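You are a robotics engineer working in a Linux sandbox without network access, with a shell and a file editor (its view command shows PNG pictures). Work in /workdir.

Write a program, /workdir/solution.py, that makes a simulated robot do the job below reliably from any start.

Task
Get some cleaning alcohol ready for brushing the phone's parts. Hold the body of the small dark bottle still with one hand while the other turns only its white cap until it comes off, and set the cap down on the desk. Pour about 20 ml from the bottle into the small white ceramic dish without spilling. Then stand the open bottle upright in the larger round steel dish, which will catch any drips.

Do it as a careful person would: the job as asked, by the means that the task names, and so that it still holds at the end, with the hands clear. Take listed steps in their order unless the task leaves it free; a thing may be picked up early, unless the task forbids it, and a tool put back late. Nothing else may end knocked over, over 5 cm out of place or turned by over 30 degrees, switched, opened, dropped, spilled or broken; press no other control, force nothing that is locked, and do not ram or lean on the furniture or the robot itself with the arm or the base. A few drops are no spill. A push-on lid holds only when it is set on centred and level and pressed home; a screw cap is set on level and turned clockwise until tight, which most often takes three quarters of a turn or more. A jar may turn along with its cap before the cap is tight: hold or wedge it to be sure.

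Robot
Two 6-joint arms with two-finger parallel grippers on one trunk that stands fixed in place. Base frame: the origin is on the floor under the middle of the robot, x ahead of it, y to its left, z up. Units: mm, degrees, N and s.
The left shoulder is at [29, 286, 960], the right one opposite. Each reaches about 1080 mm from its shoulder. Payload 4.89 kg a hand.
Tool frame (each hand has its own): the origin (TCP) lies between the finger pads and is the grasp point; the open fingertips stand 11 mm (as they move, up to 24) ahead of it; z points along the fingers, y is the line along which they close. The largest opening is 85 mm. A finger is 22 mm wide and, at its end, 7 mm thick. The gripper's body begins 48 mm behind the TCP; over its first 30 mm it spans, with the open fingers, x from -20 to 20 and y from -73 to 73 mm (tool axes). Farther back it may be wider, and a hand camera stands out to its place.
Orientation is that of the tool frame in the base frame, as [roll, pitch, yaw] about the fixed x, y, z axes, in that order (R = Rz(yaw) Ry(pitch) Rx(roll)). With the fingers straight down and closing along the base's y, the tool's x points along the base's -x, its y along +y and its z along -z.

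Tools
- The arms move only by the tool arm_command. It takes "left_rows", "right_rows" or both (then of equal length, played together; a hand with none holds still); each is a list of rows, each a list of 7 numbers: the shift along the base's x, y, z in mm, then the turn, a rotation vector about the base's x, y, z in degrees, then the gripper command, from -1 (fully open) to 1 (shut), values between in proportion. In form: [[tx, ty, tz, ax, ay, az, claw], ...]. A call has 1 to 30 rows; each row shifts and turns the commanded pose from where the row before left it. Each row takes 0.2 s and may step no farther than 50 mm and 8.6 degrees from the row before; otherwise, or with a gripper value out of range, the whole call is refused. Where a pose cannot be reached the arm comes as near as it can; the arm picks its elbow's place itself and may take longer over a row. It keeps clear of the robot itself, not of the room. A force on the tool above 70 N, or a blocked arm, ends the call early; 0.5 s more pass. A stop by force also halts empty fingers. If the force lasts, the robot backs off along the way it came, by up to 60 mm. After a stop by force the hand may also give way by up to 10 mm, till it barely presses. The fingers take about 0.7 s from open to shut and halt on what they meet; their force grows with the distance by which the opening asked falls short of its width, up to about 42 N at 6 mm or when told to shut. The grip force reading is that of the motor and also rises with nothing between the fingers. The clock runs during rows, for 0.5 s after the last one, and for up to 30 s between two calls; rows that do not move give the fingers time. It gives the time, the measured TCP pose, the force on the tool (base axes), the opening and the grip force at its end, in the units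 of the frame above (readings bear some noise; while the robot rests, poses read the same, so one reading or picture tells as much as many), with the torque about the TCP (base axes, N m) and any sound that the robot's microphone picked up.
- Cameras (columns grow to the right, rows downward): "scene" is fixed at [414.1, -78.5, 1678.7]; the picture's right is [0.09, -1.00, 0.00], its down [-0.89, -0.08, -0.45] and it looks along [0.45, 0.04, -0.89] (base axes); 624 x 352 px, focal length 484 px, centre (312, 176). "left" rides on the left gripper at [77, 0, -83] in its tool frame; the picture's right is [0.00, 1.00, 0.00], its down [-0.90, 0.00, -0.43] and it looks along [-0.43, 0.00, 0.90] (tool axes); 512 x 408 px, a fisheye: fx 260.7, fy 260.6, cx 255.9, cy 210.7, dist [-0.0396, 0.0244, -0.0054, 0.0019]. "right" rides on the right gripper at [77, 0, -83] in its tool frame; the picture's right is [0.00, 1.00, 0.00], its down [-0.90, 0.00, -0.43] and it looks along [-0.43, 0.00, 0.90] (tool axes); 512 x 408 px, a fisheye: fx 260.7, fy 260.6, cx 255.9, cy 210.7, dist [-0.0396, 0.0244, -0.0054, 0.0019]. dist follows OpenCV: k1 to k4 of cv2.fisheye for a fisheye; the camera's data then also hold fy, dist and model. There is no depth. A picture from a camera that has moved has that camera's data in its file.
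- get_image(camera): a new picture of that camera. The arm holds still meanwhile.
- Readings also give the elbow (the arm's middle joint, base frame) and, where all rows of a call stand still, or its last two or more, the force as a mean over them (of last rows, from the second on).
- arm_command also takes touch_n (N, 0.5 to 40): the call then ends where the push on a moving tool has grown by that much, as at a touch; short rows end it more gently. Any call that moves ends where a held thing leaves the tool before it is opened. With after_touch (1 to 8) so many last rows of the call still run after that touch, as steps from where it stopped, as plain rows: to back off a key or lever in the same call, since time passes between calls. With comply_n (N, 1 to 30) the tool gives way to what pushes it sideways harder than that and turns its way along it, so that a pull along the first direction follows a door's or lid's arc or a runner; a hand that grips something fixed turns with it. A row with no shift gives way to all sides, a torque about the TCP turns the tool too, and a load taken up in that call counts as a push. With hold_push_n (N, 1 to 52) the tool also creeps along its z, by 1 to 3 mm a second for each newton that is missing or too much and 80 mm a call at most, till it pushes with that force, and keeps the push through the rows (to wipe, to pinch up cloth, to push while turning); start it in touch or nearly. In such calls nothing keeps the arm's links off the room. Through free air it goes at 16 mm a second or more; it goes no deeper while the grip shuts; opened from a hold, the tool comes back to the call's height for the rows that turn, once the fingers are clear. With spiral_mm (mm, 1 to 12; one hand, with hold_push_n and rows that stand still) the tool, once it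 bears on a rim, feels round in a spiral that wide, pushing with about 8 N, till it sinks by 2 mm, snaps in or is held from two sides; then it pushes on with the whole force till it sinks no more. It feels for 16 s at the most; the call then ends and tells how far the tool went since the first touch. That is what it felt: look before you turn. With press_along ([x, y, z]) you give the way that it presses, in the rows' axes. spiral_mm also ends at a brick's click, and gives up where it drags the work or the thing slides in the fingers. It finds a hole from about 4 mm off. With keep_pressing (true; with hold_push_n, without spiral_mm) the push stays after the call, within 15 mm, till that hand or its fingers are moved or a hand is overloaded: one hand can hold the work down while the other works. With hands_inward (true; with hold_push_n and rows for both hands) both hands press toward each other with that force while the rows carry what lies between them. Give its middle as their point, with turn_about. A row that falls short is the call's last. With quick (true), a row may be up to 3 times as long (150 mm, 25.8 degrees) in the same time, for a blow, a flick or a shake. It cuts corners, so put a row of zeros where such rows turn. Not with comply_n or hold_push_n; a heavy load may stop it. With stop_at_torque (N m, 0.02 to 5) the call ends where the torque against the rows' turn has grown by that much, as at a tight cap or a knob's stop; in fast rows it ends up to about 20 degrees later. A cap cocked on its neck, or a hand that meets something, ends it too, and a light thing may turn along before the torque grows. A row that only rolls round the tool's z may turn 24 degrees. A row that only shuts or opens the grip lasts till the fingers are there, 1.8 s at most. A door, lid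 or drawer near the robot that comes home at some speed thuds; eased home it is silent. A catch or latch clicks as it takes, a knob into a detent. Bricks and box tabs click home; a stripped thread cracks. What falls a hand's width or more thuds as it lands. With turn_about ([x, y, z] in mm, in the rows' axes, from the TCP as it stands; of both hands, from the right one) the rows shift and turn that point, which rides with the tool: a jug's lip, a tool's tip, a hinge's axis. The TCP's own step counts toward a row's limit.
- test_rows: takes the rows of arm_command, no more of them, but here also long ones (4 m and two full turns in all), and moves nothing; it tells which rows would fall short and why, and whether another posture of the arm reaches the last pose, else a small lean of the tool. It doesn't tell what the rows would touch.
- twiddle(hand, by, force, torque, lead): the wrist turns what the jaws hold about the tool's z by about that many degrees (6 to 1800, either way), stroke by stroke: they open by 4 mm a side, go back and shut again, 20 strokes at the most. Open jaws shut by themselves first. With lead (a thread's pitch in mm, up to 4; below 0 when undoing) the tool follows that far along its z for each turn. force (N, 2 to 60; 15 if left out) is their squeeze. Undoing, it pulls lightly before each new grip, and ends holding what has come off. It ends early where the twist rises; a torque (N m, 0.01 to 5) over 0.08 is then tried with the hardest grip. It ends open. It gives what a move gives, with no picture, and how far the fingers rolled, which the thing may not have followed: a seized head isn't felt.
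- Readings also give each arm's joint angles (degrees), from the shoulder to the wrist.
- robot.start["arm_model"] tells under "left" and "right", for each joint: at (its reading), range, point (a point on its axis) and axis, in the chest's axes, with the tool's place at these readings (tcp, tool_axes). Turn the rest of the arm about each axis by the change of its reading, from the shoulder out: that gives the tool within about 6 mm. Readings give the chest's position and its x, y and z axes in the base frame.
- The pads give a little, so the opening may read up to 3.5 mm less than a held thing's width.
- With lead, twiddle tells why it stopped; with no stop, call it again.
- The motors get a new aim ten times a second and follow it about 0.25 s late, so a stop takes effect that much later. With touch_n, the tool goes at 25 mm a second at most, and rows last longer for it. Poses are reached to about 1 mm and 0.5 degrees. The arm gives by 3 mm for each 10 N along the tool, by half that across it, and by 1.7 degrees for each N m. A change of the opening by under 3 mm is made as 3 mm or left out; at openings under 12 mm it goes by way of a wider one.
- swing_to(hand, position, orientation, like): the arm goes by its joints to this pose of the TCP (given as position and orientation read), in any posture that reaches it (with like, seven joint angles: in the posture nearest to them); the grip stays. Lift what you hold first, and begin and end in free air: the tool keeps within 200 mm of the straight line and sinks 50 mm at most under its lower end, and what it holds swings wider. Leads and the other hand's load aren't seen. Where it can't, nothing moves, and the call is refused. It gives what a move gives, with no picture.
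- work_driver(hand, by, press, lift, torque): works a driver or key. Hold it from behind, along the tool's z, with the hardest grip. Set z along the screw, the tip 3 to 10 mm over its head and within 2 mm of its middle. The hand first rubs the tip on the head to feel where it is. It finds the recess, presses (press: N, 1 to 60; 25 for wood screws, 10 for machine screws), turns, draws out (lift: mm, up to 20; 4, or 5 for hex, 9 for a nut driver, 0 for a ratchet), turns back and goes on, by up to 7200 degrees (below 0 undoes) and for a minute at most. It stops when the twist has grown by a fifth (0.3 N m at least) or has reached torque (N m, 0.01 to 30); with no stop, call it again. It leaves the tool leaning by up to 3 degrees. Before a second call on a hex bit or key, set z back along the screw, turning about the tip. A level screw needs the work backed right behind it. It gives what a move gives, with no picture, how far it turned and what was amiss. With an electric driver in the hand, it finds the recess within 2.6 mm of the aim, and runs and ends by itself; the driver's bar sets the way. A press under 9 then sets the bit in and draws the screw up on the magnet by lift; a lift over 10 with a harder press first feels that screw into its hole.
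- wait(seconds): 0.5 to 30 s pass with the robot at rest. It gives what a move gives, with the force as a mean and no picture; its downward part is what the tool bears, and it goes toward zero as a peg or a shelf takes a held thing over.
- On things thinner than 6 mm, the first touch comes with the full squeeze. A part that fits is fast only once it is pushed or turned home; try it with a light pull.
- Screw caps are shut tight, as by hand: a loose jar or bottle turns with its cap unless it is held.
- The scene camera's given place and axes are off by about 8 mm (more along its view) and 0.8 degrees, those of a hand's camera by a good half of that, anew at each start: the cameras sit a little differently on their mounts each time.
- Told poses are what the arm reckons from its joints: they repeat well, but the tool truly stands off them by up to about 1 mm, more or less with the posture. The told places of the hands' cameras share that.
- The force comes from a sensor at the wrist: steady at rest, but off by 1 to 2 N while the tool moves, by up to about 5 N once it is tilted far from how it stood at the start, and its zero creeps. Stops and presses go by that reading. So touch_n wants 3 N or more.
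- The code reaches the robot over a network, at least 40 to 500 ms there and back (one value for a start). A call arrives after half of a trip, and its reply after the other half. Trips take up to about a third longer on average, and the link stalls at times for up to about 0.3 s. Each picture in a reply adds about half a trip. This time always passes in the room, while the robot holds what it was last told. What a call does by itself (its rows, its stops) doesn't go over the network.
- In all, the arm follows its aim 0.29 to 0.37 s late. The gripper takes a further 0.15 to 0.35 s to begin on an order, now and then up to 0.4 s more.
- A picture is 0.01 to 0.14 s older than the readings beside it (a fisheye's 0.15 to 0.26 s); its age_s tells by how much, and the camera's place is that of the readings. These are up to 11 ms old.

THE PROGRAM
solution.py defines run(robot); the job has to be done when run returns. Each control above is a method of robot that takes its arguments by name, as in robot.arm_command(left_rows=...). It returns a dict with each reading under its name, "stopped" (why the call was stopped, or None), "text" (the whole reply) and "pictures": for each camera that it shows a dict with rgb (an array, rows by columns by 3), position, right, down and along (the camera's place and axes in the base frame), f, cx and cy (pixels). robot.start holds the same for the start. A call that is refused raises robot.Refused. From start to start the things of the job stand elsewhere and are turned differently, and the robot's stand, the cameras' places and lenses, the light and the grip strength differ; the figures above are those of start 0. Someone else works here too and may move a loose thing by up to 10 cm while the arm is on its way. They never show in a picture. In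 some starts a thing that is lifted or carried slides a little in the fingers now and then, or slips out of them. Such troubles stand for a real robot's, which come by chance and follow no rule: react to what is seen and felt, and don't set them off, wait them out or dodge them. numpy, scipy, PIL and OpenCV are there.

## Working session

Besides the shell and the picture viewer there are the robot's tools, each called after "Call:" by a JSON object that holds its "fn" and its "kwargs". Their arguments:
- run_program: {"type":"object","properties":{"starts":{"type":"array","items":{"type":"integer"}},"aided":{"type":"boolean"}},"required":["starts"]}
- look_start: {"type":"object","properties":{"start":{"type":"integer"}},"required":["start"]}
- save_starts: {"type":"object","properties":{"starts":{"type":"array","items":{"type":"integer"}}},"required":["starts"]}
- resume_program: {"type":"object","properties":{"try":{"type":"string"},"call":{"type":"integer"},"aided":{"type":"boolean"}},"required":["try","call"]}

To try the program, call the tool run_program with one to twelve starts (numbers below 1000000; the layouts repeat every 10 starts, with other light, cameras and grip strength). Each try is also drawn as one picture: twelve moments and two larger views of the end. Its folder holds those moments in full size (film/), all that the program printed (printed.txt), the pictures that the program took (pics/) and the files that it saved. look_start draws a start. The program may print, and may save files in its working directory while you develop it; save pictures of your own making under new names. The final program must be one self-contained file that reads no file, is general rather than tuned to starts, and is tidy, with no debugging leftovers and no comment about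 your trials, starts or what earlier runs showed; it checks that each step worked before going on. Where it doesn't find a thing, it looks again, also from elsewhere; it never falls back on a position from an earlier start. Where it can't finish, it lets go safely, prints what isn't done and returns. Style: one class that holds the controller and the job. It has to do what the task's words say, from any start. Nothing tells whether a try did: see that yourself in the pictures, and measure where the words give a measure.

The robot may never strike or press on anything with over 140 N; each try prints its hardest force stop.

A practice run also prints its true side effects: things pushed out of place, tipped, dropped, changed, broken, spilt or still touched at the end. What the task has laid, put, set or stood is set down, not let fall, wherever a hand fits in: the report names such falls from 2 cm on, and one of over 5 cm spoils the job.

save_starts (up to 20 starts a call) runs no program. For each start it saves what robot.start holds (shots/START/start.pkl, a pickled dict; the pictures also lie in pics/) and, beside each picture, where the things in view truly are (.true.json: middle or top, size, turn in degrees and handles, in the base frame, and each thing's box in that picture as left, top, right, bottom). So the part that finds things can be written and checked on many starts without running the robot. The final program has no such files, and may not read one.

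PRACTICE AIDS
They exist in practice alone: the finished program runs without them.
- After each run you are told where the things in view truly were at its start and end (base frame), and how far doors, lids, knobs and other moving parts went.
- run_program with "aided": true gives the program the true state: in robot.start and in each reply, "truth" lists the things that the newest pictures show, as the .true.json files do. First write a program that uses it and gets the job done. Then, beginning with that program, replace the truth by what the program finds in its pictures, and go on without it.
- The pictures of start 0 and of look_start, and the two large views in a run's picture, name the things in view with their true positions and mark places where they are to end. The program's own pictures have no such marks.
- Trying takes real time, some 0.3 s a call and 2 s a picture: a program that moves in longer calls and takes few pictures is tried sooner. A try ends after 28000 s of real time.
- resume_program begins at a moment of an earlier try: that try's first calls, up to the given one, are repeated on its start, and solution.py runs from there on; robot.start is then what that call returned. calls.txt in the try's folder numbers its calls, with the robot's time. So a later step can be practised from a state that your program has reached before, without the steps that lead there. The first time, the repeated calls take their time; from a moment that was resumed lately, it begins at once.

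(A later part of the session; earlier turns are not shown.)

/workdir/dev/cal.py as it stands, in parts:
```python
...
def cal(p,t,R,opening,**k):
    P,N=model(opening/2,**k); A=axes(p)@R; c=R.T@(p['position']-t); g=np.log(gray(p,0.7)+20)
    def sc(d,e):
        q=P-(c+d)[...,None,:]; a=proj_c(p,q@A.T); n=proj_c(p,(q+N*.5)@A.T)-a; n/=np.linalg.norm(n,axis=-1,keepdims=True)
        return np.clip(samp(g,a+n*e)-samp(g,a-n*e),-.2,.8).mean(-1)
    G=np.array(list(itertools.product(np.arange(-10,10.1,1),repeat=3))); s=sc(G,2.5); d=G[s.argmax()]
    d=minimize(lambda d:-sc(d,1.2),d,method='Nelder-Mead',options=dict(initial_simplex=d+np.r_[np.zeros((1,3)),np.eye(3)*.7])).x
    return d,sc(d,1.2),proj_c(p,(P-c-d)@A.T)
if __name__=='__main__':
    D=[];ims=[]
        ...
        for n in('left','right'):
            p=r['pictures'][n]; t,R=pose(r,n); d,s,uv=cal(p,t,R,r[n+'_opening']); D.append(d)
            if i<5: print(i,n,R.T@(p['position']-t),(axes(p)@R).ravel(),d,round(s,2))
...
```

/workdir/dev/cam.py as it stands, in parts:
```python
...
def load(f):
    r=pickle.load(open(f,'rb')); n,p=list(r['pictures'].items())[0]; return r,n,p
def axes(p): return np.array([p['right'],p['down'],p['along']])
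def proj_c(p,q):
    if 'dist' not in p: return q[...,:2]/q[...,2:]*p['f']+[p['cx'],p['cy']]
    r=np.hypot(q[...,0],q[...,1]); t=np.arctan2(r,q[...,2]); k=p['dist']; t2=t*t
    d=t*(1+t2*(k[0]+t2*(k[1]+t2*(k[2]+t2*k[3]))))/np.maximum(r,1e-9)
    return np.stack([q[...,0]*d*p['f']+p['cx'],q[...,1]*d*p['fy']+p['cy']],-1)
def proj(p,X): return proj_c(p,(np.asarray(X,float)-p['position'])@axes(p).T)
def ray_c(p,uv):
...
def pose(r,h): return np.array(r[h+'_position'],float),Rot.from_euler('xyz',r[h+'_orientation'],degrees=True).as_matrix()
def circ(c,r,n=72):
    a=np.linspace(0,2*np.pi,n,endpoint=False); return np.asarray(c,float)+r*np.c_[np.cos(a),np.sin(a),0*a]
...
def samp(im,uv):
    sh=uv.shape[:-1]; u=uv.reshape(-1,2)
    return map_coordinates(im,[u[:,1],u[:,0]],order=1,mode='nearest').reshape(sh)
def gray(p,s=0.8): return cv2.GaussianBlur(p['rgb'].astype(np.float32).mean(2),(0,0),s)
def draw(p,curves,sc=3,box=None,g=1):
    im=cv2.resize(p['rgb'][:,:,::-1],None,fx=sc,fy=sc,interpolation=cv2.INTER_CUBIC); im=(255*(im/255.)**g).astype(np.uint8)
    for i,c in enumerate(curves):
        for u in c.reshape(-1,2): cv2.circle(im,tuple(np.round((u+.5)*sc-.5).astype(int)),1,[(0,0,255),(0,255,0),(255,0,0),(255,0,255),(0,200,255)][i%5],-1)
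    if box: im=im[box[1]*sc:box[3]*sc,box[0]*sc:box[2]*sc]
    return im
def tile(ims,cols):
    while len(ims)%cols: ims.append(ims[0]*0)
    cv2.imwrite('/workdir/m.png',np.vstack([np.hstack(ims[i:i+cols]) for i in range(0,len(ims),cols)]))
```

View /workdir/m.png

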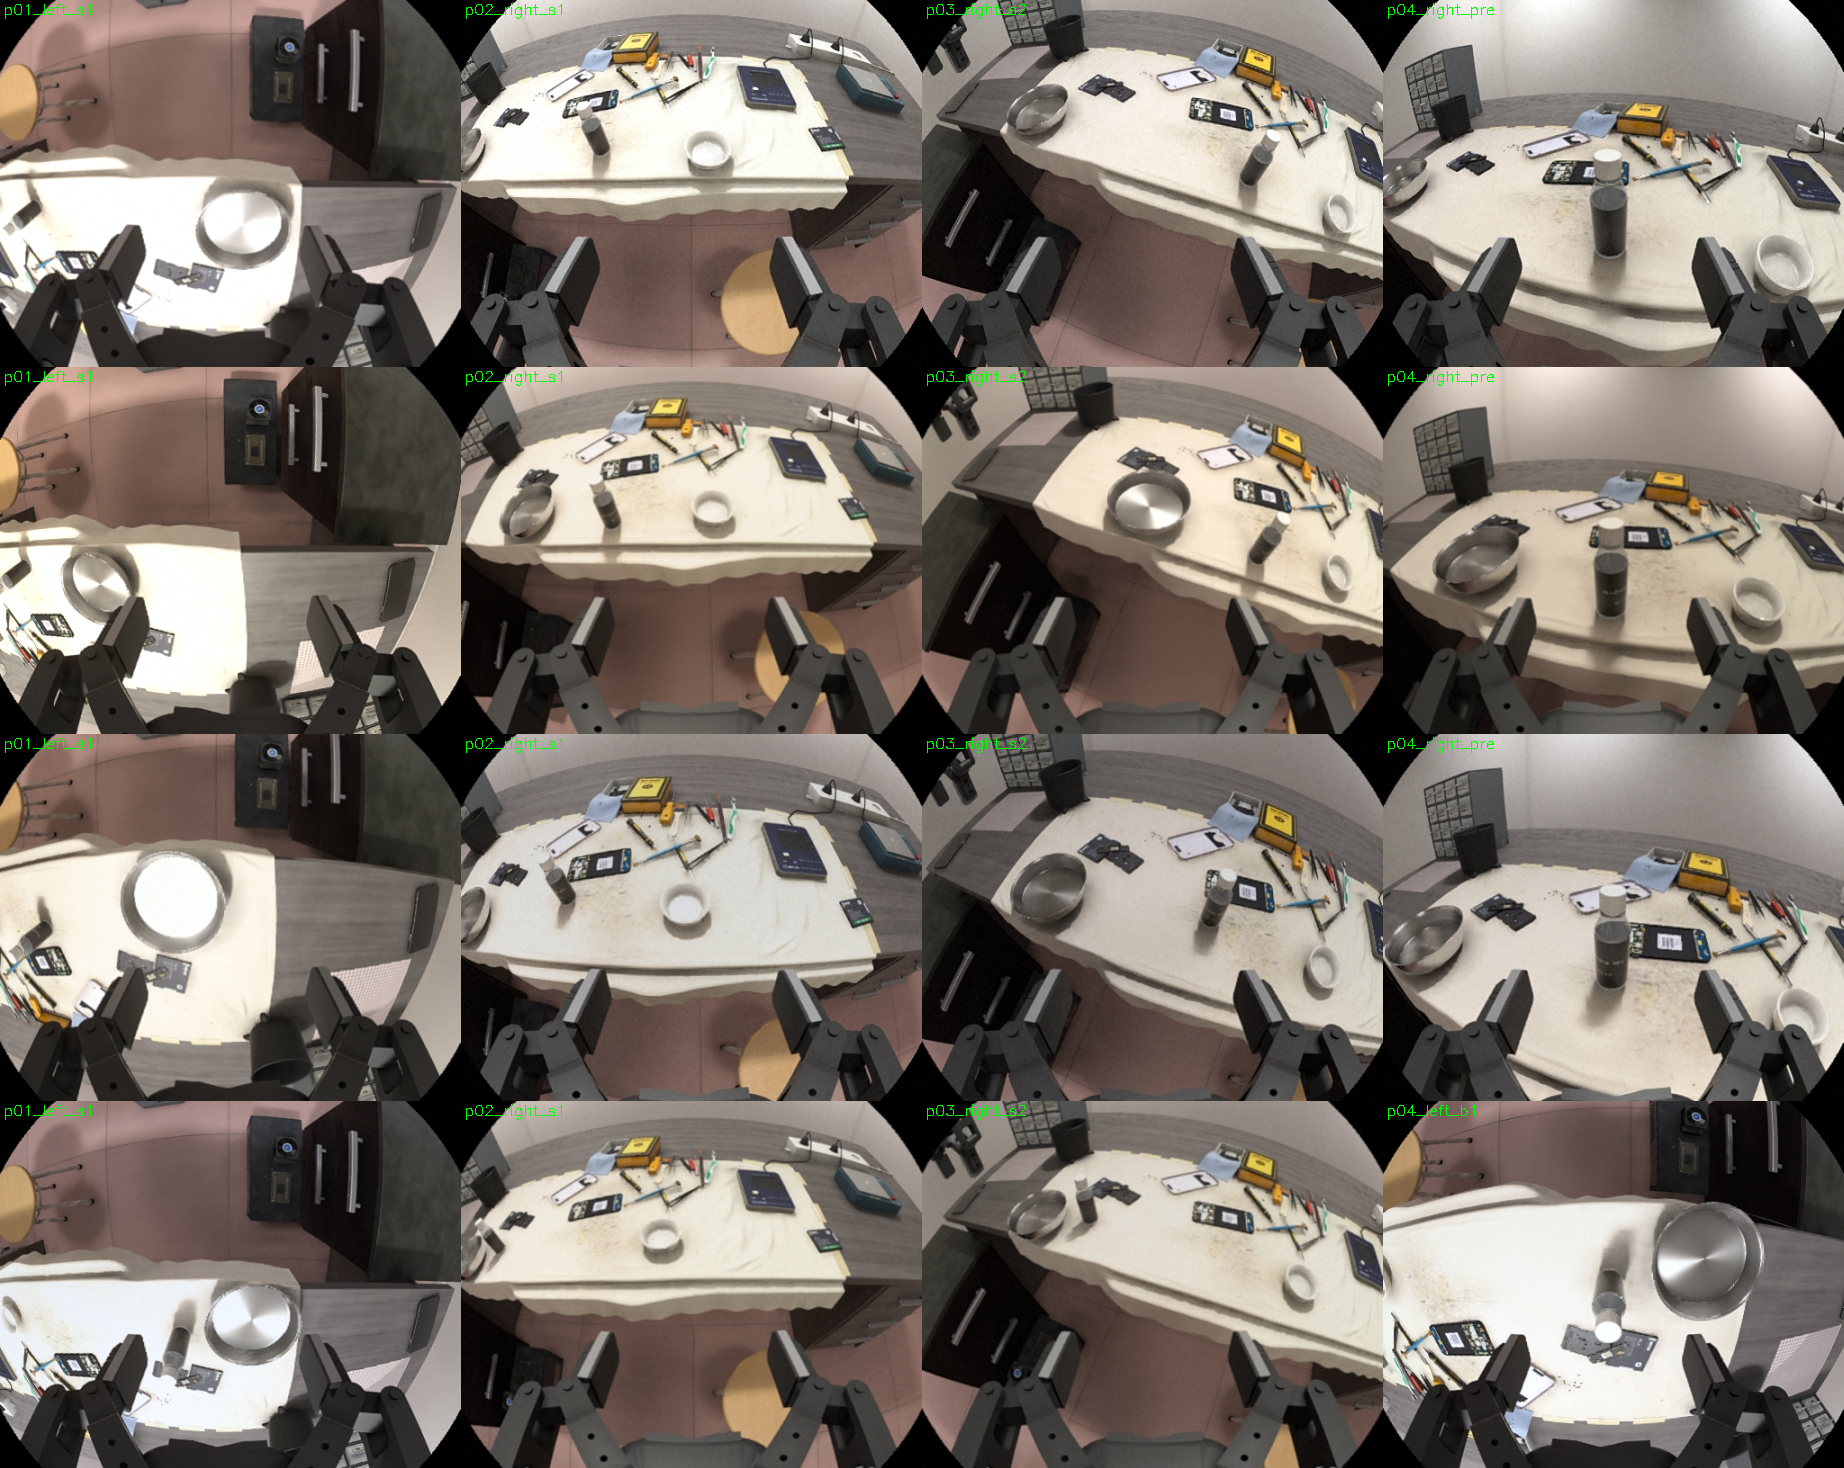

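```bash
cd /workdir/dev; cat > cal2.py <<'E'
from cam import *
import glob, itertools
from scipy.optimize import least_squares
np.set_printoptions(precision=2,suppress=True,linewidth=150)
from cal import cal
def model(half,m):
    W,T,Z,spl,W2=m; P=[];N=[];K=[]
    for s in(1,-1):
        for y in np.linspace(1.5,T-1.5,5): P.append([W,s*(half+y),Z]); N.append([0,0,1]);K.append(0)
        for x in np.linspace(-W2+2,W-2,7): P.append([x,s*half,Z]); N.append([0,0,1]);K.append(1)
        for z in np.linspace(Z-32,Z-3,8): P.append([-W2,s*(half+spl*(Z-z)),z]); N.append([-1,0,0]);K.append(2)
        for z in np.linspace(Z-7,Z-1.5,4): P.append([W,s*(half+T+spl*(Z-z)),z]); N.append([0,s,0]);K.append(3)
    return np.array(P,float),np.array(N,float),np.array(K)
def edges(p,uv,n,w=4,sign=1):
    g=gray(p,0.6); ts=np.arange(-w,w+.01,.1); pr=samp(g,uv[:,None]+n[:,None]*ts[:,None]); d=cv2.GaussianBlur(np.gradient(pr,axis=1),(0,0),5,sigmaY=0.01)*10
    d=np.abs(d) if sign==0 else d*sign
    k=d.argmax(1); return uv+n*ts[k][:,None],d.max(1)
if __name__=='__main__':
    data=[]
    for f in sorted(glob.glob('../runs/006*/p05_right_near.pkl')):
        r,n,p=load(f); t,R=pose(r,n); d,s,uv=cal(p,t,R,85); A=axes(p)@R; c=R.T@(p['position']-t)
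        P,N,K=model(42.5,[11,7,11,0.03,11]); q=P-c-d; a=proj_c(p,q@A.T)
        Tn=np.cross(N,np.where((K==1)[:,None],[0,1,0],np.where((K==0)[:,None],[1,0,0],np.where((K==2)[:,None],[0,1,0],[1,0,0]))))
        tt=proj_c(p,(q+Tn*.1)@A.T)-a; nn=tt[:,::-1]*[1,-1]; nn/=np.linalg.norm(nn,axis=1,keepdims=True); nn*=np.sign(((proj_c(p,(q+N*.1)@A.T)-a)*nn).sum(1))[:,None]
        e,w=edges(p,a,nn); data.append((p,A,c,d,e,nn,w>8,r[n+'_opening']))
    def res(x):
        out=[]
        for i,(p,A,c,d,e,nn,ok,o) in enumerate(data):
            P,N,K=model(42.5,[11,x[0],11,x[1],x[2]]); dd=x[3+6*i:9+6*i]
            a=proj_c(p,Rot.from_rotvec(dd[3:],degrees=True).apply(P-c-dd[:3])@A.T); out+= [((a-e)*nn).sum(1)*ok, dd[3:]/0.3*.3]
        return np.concatenate(out)
    x=least_squares(res,np.r_[7,0.03,11,np.concatenate([np.r_[d[3],0,0,0] for d in data])],loss='soft_l1',f_scale=.3).x
    print(x[:3]*[1,100,1],np.median(np.abs(res(x))),[d[-1] for d in data]); print(x[3:].reshape(-1,6)); print(res(x).reshape(len(data),-1).mean(0))
E
python3 cal2.py
```

```text
[ 8.062 -0.321  8.506] 0.1333922089303139 [85.1, 85.2, 85.2, 85.1, 85.2, 85.2, 85.1, 85.0, 85.1]
[[ 1.191 -4.636  4.978  0.255  0.112  0.055]
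 [ 1.543  4.599  8.11   0.813  0.255  0.257]
 [ 2.004  1.839 -3.209  0.199 -0.216  0.274]
 [ 4.19  -0.408 -1.795  0.562 -0.102  0.129]
 [ 2.745  1.942 -1.376 -0.107 -0.168 -0.311]
 [-1.672  2.427 -7.681  0.17   0.202  0.015]
 [ 0.639 -0.892  6.413  0.268 -0.063  0.076]
 [ 0.932  4.174  3.422  0.346 -0.277  0.506]
 [-5.088  1.368  3.87   0.286  0.218  0.073]]
[ 0.249  0.737 -0.054 -0.166 -0.134  0.601 -0.141 -0.138 -0.145 -0.197 -0.092  0.406  0.033  0.034  0.035  0.003  0.082  0.005  0.005  0.104 -0.001
  0.064 -0.539  0.6    0.053  0.034 -0.006 -0.079 -0.041  0.762 -0.1   -0.173 -0.09  -0.117 -0.076  0.7   -0.065 -0.06  -0.038  0.01  -0.474 -0.026
 -0.018 -0.041 -0.397 -0.382 -0.199  0.594  0.31  -0.004  0.119]
```

```bash
cd /workdir/dev; cat > g1.py <<'E'
from cam import *
from cal import cal
np.set_printoptions(precision=2,suppress=True,linewidth=150)
ims=[]
for s in (20,25,29):
    r,n,p=load(f'../runs/006_start{s}/p05_right_near.pkl'); t,R=pose(r,n); d,_,uv=cal(p,t,R,85)
    p=dict(p); p['position']=p['position']+R@d; c=np.array(r['alltruth']['alcohol bottle']['centre']); c[2]=750
    ims.append(draw(p,[proj(p,circ(c+[0,0,z],rad,40)) for z,rad in[(0,17.5),(75,17.5),(96,12.5),(116,12)]]+[uv],5,(195,110,320,340),0.8))
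tile(ims,3)
E
python3 g1.py
```

```text
(no output)
```

View /workdir/m.png

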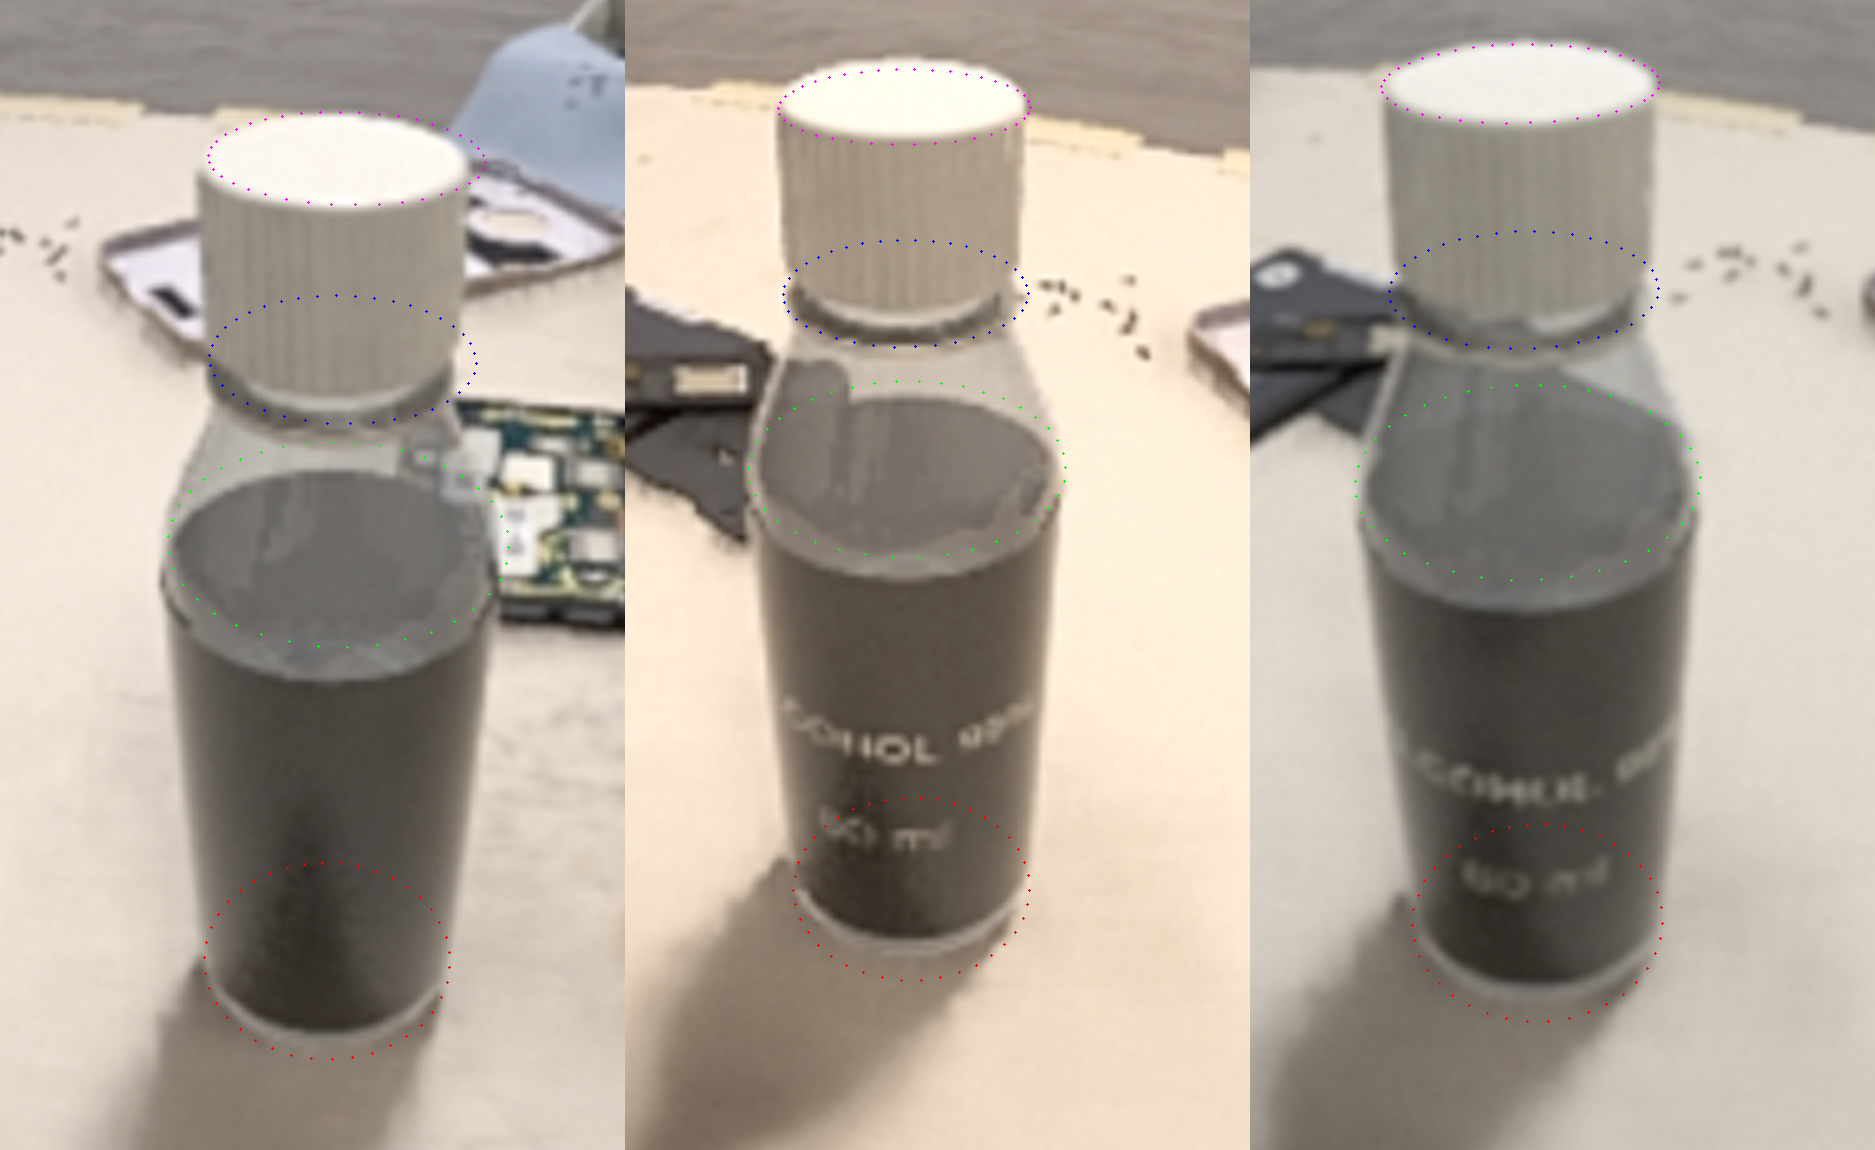

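```bash
cd /workdir/dev; cat > g2.py <<'E'
from cam import *
from cal import cal
from cal2 import edges
from scipy.optimize import least_squares
import glob
np.set_printoptions(precision=2,suppress=True,linewidth=150)
r,n,p=load('../runs/002_start5/p04_right_at.pkl')
t=np.array([819.2, 22.8, 810.0]); R=Rot.from_euler('xyz',[179.9,-80.1,25.1],degrees=True).as_matrix()
d,_,uv=cal(p,t,R,85); dc=axes(p)@R@d; print(d)
def get(f):
    r,n,p=load(f); p=dict(p); p['position']=p['position']+axes(p).T@dc; return p
def fitc(p,c,rad,sel=None,sign=0,free=(0,1,2),ws=(6,3,2),thr=1.0,img=None):
    x=np.r_[c,rad].astype(float); free=list(free)
    for w in ws:
        a=proj(p,circ(x[:3],x[3],120)); tt=np.roll(a,-1,0)-np.roll(a,1,0); nn=tt[:,::-1]*[1,-1]; nn/=np.linalg.norm(nn,axis=1,keepdims=True); nn*=np.sign(((a-a.mean(0))*nn).sum(1))[:,None]
        e,s=edges(p if img is None else {'rgb':img},a,nn,w,sign); ok=s>thr
        if sel is not None: ok&=sel
        def res(v):
            y=x.copy(); y[free]=v; return ((proj(p,circ(y[:3],y[3],120))-e)*nn).sum(1)[ok]
        o=least_squares(res,x[free],loss='soft_l1',f_scale=.3); x[free]=o.x
    return x,np.median(np.abs(o.fun))
if __name__=='__main__':
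    ims=[]
    for f in ['004_start5/p07*','005_start5/p01*','005_start5/p12*','005_start5/p24*']:
        p=get(glob.glob('../runs/'+f)[0])
        x,e=fitc(p,[751,-277,778],39.5); print(x,e)
        ims.append(draw(p,[proj(p,circ([*x[:2],x[2]-28+z],rad,40)) for z,rad in[(28,39.5),(29,37.5),(4,28),(12,31)]],4,(255,20,470,260),1.5))
    tile(ims,2)
E
python3 g2.py
```

```text
[ 0.79 -2.38 -2.66]
[ 750.95 -277.27  777.6    39.5 ] 0.6152638290712941
[ 751.13 -277.34  778.36   39.5 ] 0.20921729150860274
[ 750.86 -277.17  777.78   39.5 ] 0.5552389249297245
[ 750.81 -277.31  778.57   39.5 ] 0.31535354475443855
```

View /workdir/m.png

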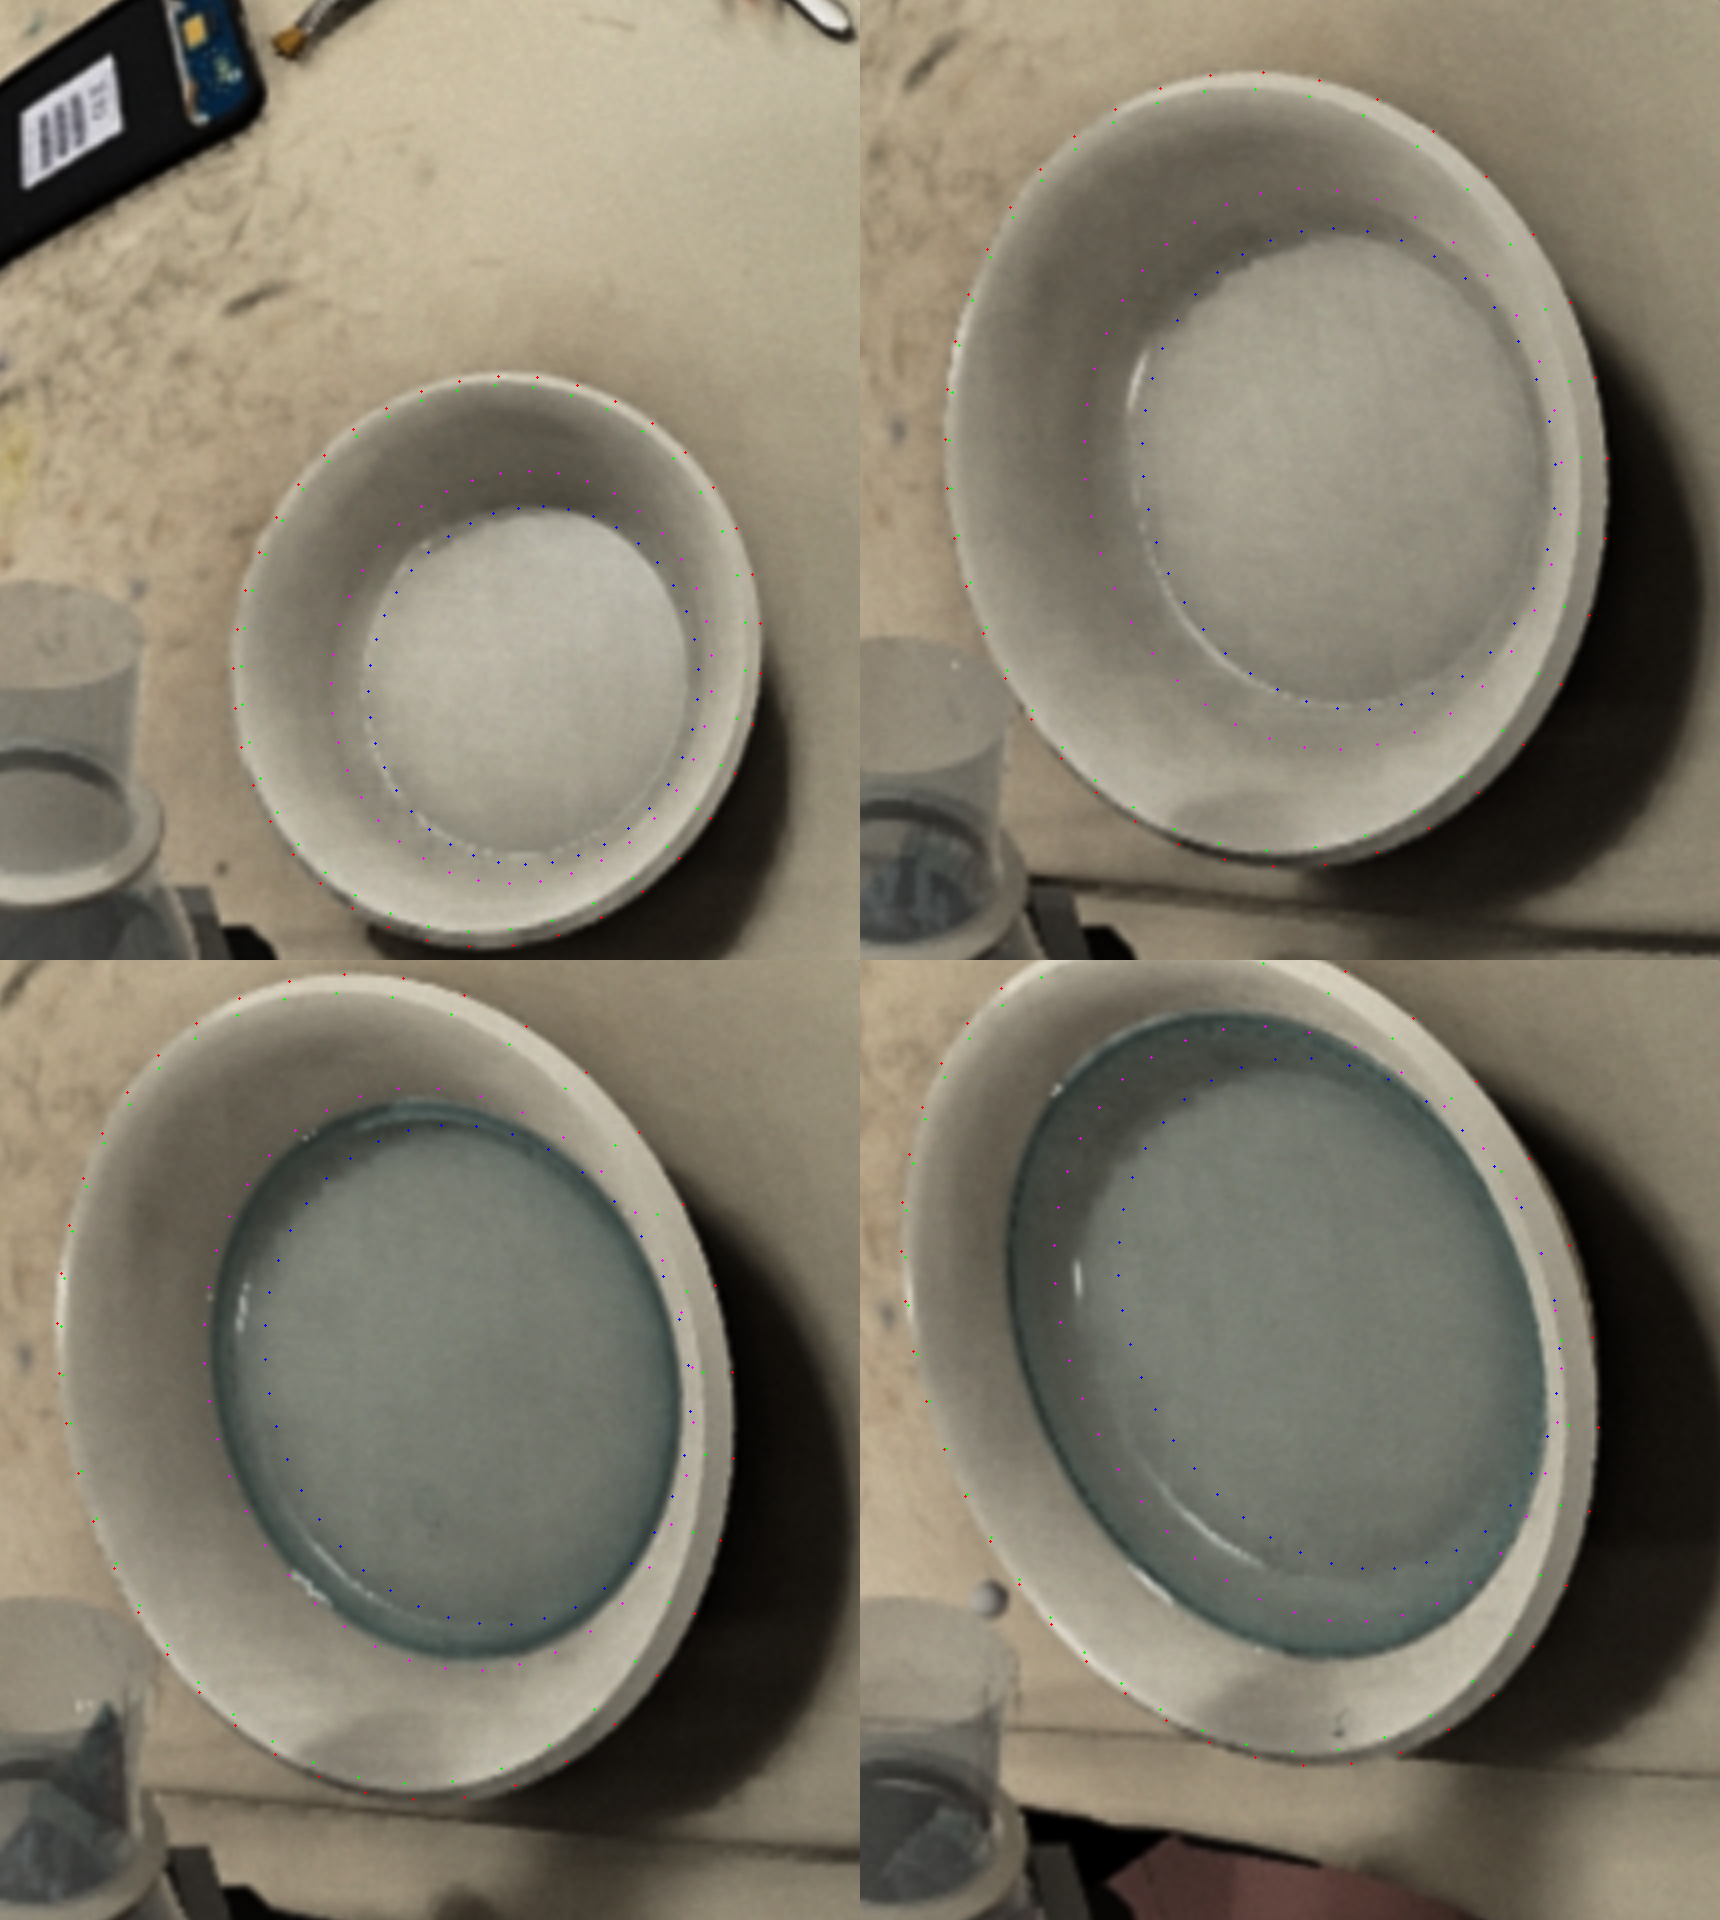

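```bash
cd /workdir/dev; cat > g3.py <<'E'
from g2 import *
ims=[]
for f in sorted(glob.glob('../runs/005_start5/p*_right_[89]*')):
    p=get(f); x,e=fitc(p,[751,-277,778],39.5); x,e=fitc(p,x[:3],39.5,ws=(2,2))
    x[:3]=[751,-277.3,778.2]
    L=np.log(cv2.GaussianBlur(p['rgb'].astype(np.float32),(0,0),1)+5); ch=(L[...,2]+L[...,1])/2-L[...,0]
    zs=np.arange(2,24,.25); rs=np.arange(22,37,.25); best=[]
    S=np.array([[ (samp(ch,proj(p,circ([x[0],x[1],750+z],r-.8)))-samp(ch,proj(p,circ([x[0],x[1],750+z],r+.8)))).mean() for r in rs] for z in zs])
    i,j=np.unravel_index(S.argmax(),S.shape); 
    print(f[-16:],zs[i],rs[j],S.max().round(3))
    if f.endswith('6.pkl'):
        im=np.clip((ch+.15)*700,0,255).astype(np.uint8); ims.append(draw({'rgb':np.dstack([im]*3)},[proj(p,circ([x[0],x[1],750+zs[i]],rs[j],30))],2,(255,20,470,260)))
tile(ims,4)
E
python3 g3.py
```

```text
[ 0.79 -2.38 -2.66]
1_right_82_0.pkl 2.0 34.25 0.019
2_right_82_2.pkl 13.5 36.75 0.02
3_right_82_6.pkl 13.25 36.75 0.019
4_right_84_0.pkl 3.0 33.25 0.02
5_right_84_2.pkl 2.75 33.25 0.02
6_right_84_6.pkl 2.75 33.25 0.02
7_right_86_0.pkl 3.25 33.5 0.02
8_right_86_2.pkl 2.5 33.25 0.02
9_right_86_6.pkl 16.25 36.75 0.019
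0_right_88_0.pkl 2.0 32.75 0.022
1_right_88_2.pkl 3.75 33.25 0.024
2_right_88_6.pkl 12.25 29.75 0.096
3_right_90_0.pkl 5.75 33.5 0.024
4_right_90_2.pkl 7.5 34.0 0.026
5_right_90_6.pkl 8.5 34.25 0.027
6_right_92_0.pkl 8.75 34.0 0.027
7_right_92_2.pkl 10.5 34.5 0.028
8_right_92_6.pkl 16.5 31.0 0.094
9_right_94_0.pkl 17.25 31.75 0.101
0_right_94_2.pkl 16.75 31.5 0.092
1_right_94_6.pkl 17.0 31.25 0.092
2_right_97_0.pkl 18.75 32.0 0.099
3_right_97_2.pkl 20.25 32.5 0.101
4_right_97_6.pkl 19.5 32.0 0.094
```

View /workdir/m.png

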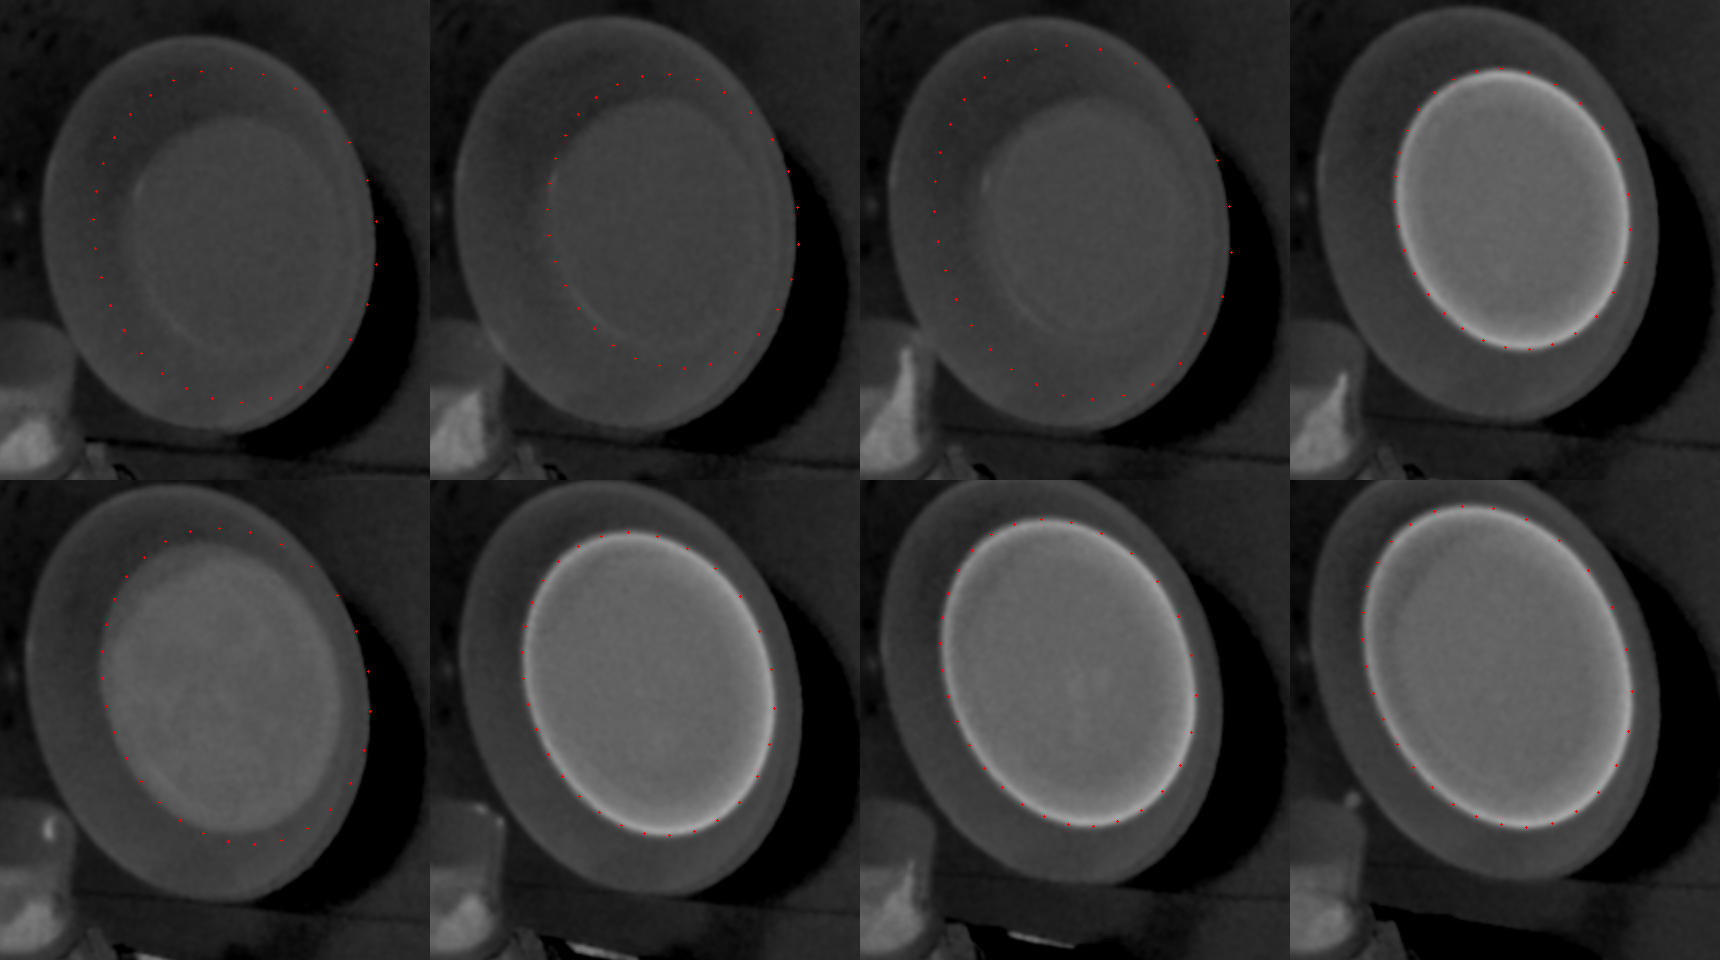

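```bash
cd /workdir/dev; python3 -c "import matplotlib; print(matplotlib.__version__)"; cat > g4.py <<'E'
from g2 import *
rows=[];names=[]
zs=np.arange(3,27,.1)
fs=sorted(glob.glob('../runs/005_start5/p*_right_[89]*'))
W=np.full((900,1800,3),255,np.uint8)
for k,f in enumerate(fs):
    p=get(f); x=np.array([751,-277.3,778.2])
    L=np.log(cv2.GaussianBlur(p['rgb'].astype(np.float32),(0,0),.6)+5); ch=(L[...,2]+L[...,1])/2-L[...,0]
    u=x[:2]-p['position'][:2]; a=np.arctan2(u[1],u[0])+np.radians(np.linspace(-70,70,80))
    P=np.stack([x[0]+(25.8+.32*zs[:,None])*np.cos(a),x[1]+(25.8+.32*zs[:,None])*np.sin(a),750+zs[:,None]+0*a],-1)
    pr=np.median(samp(ch,proj(p,P)),1); pr-=np.median(pr[zs>22]); br=np.median(samp(L.mean(2),proj(p,P)),1); br-=br[-30]
    ox,oy=300*(k%6),225*(k//6)
    for z in range(4,27,2): cv2.line(W,(ox+(z-3)*12,oy),(ox+(z-3)*12,oy+220),(200,200,200) if z%10 else (0,0,0))
    cv2.line(W,(ox,oy+150),(ox+290,oy+150),(200,200,200))
    cv2.polylines(W,[np.c_[ox+(zs-3)*12,oy+150-pr*600].astype(np.int32)],False,(255,0,0),2); cv2.polylines(W,[np.c_[ox+(zs-3)*12,oy+150-br*120].astype(np.int32)],False,(0,0,255),1)
    cv2.putText(W,f[-8:-4],(ox+5,oy+20),0,.6,(0,0,0),2)
print(p['position']-x); cv2.imwrite('../m.png',W)
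E
python3 g4.py
```

```text
[ 0.79 -2.38 -2.66]
[ -0.21 -64.27  70.1 ]Traceback (most recent call last):
  File "<string>", line 1, in <module>
    import matplotlib; print(matplotlib.__version__)
    ^^^^^^^^^^^^^^^^^
ModuleNotFoundError: No module named 'matplotlib'
```

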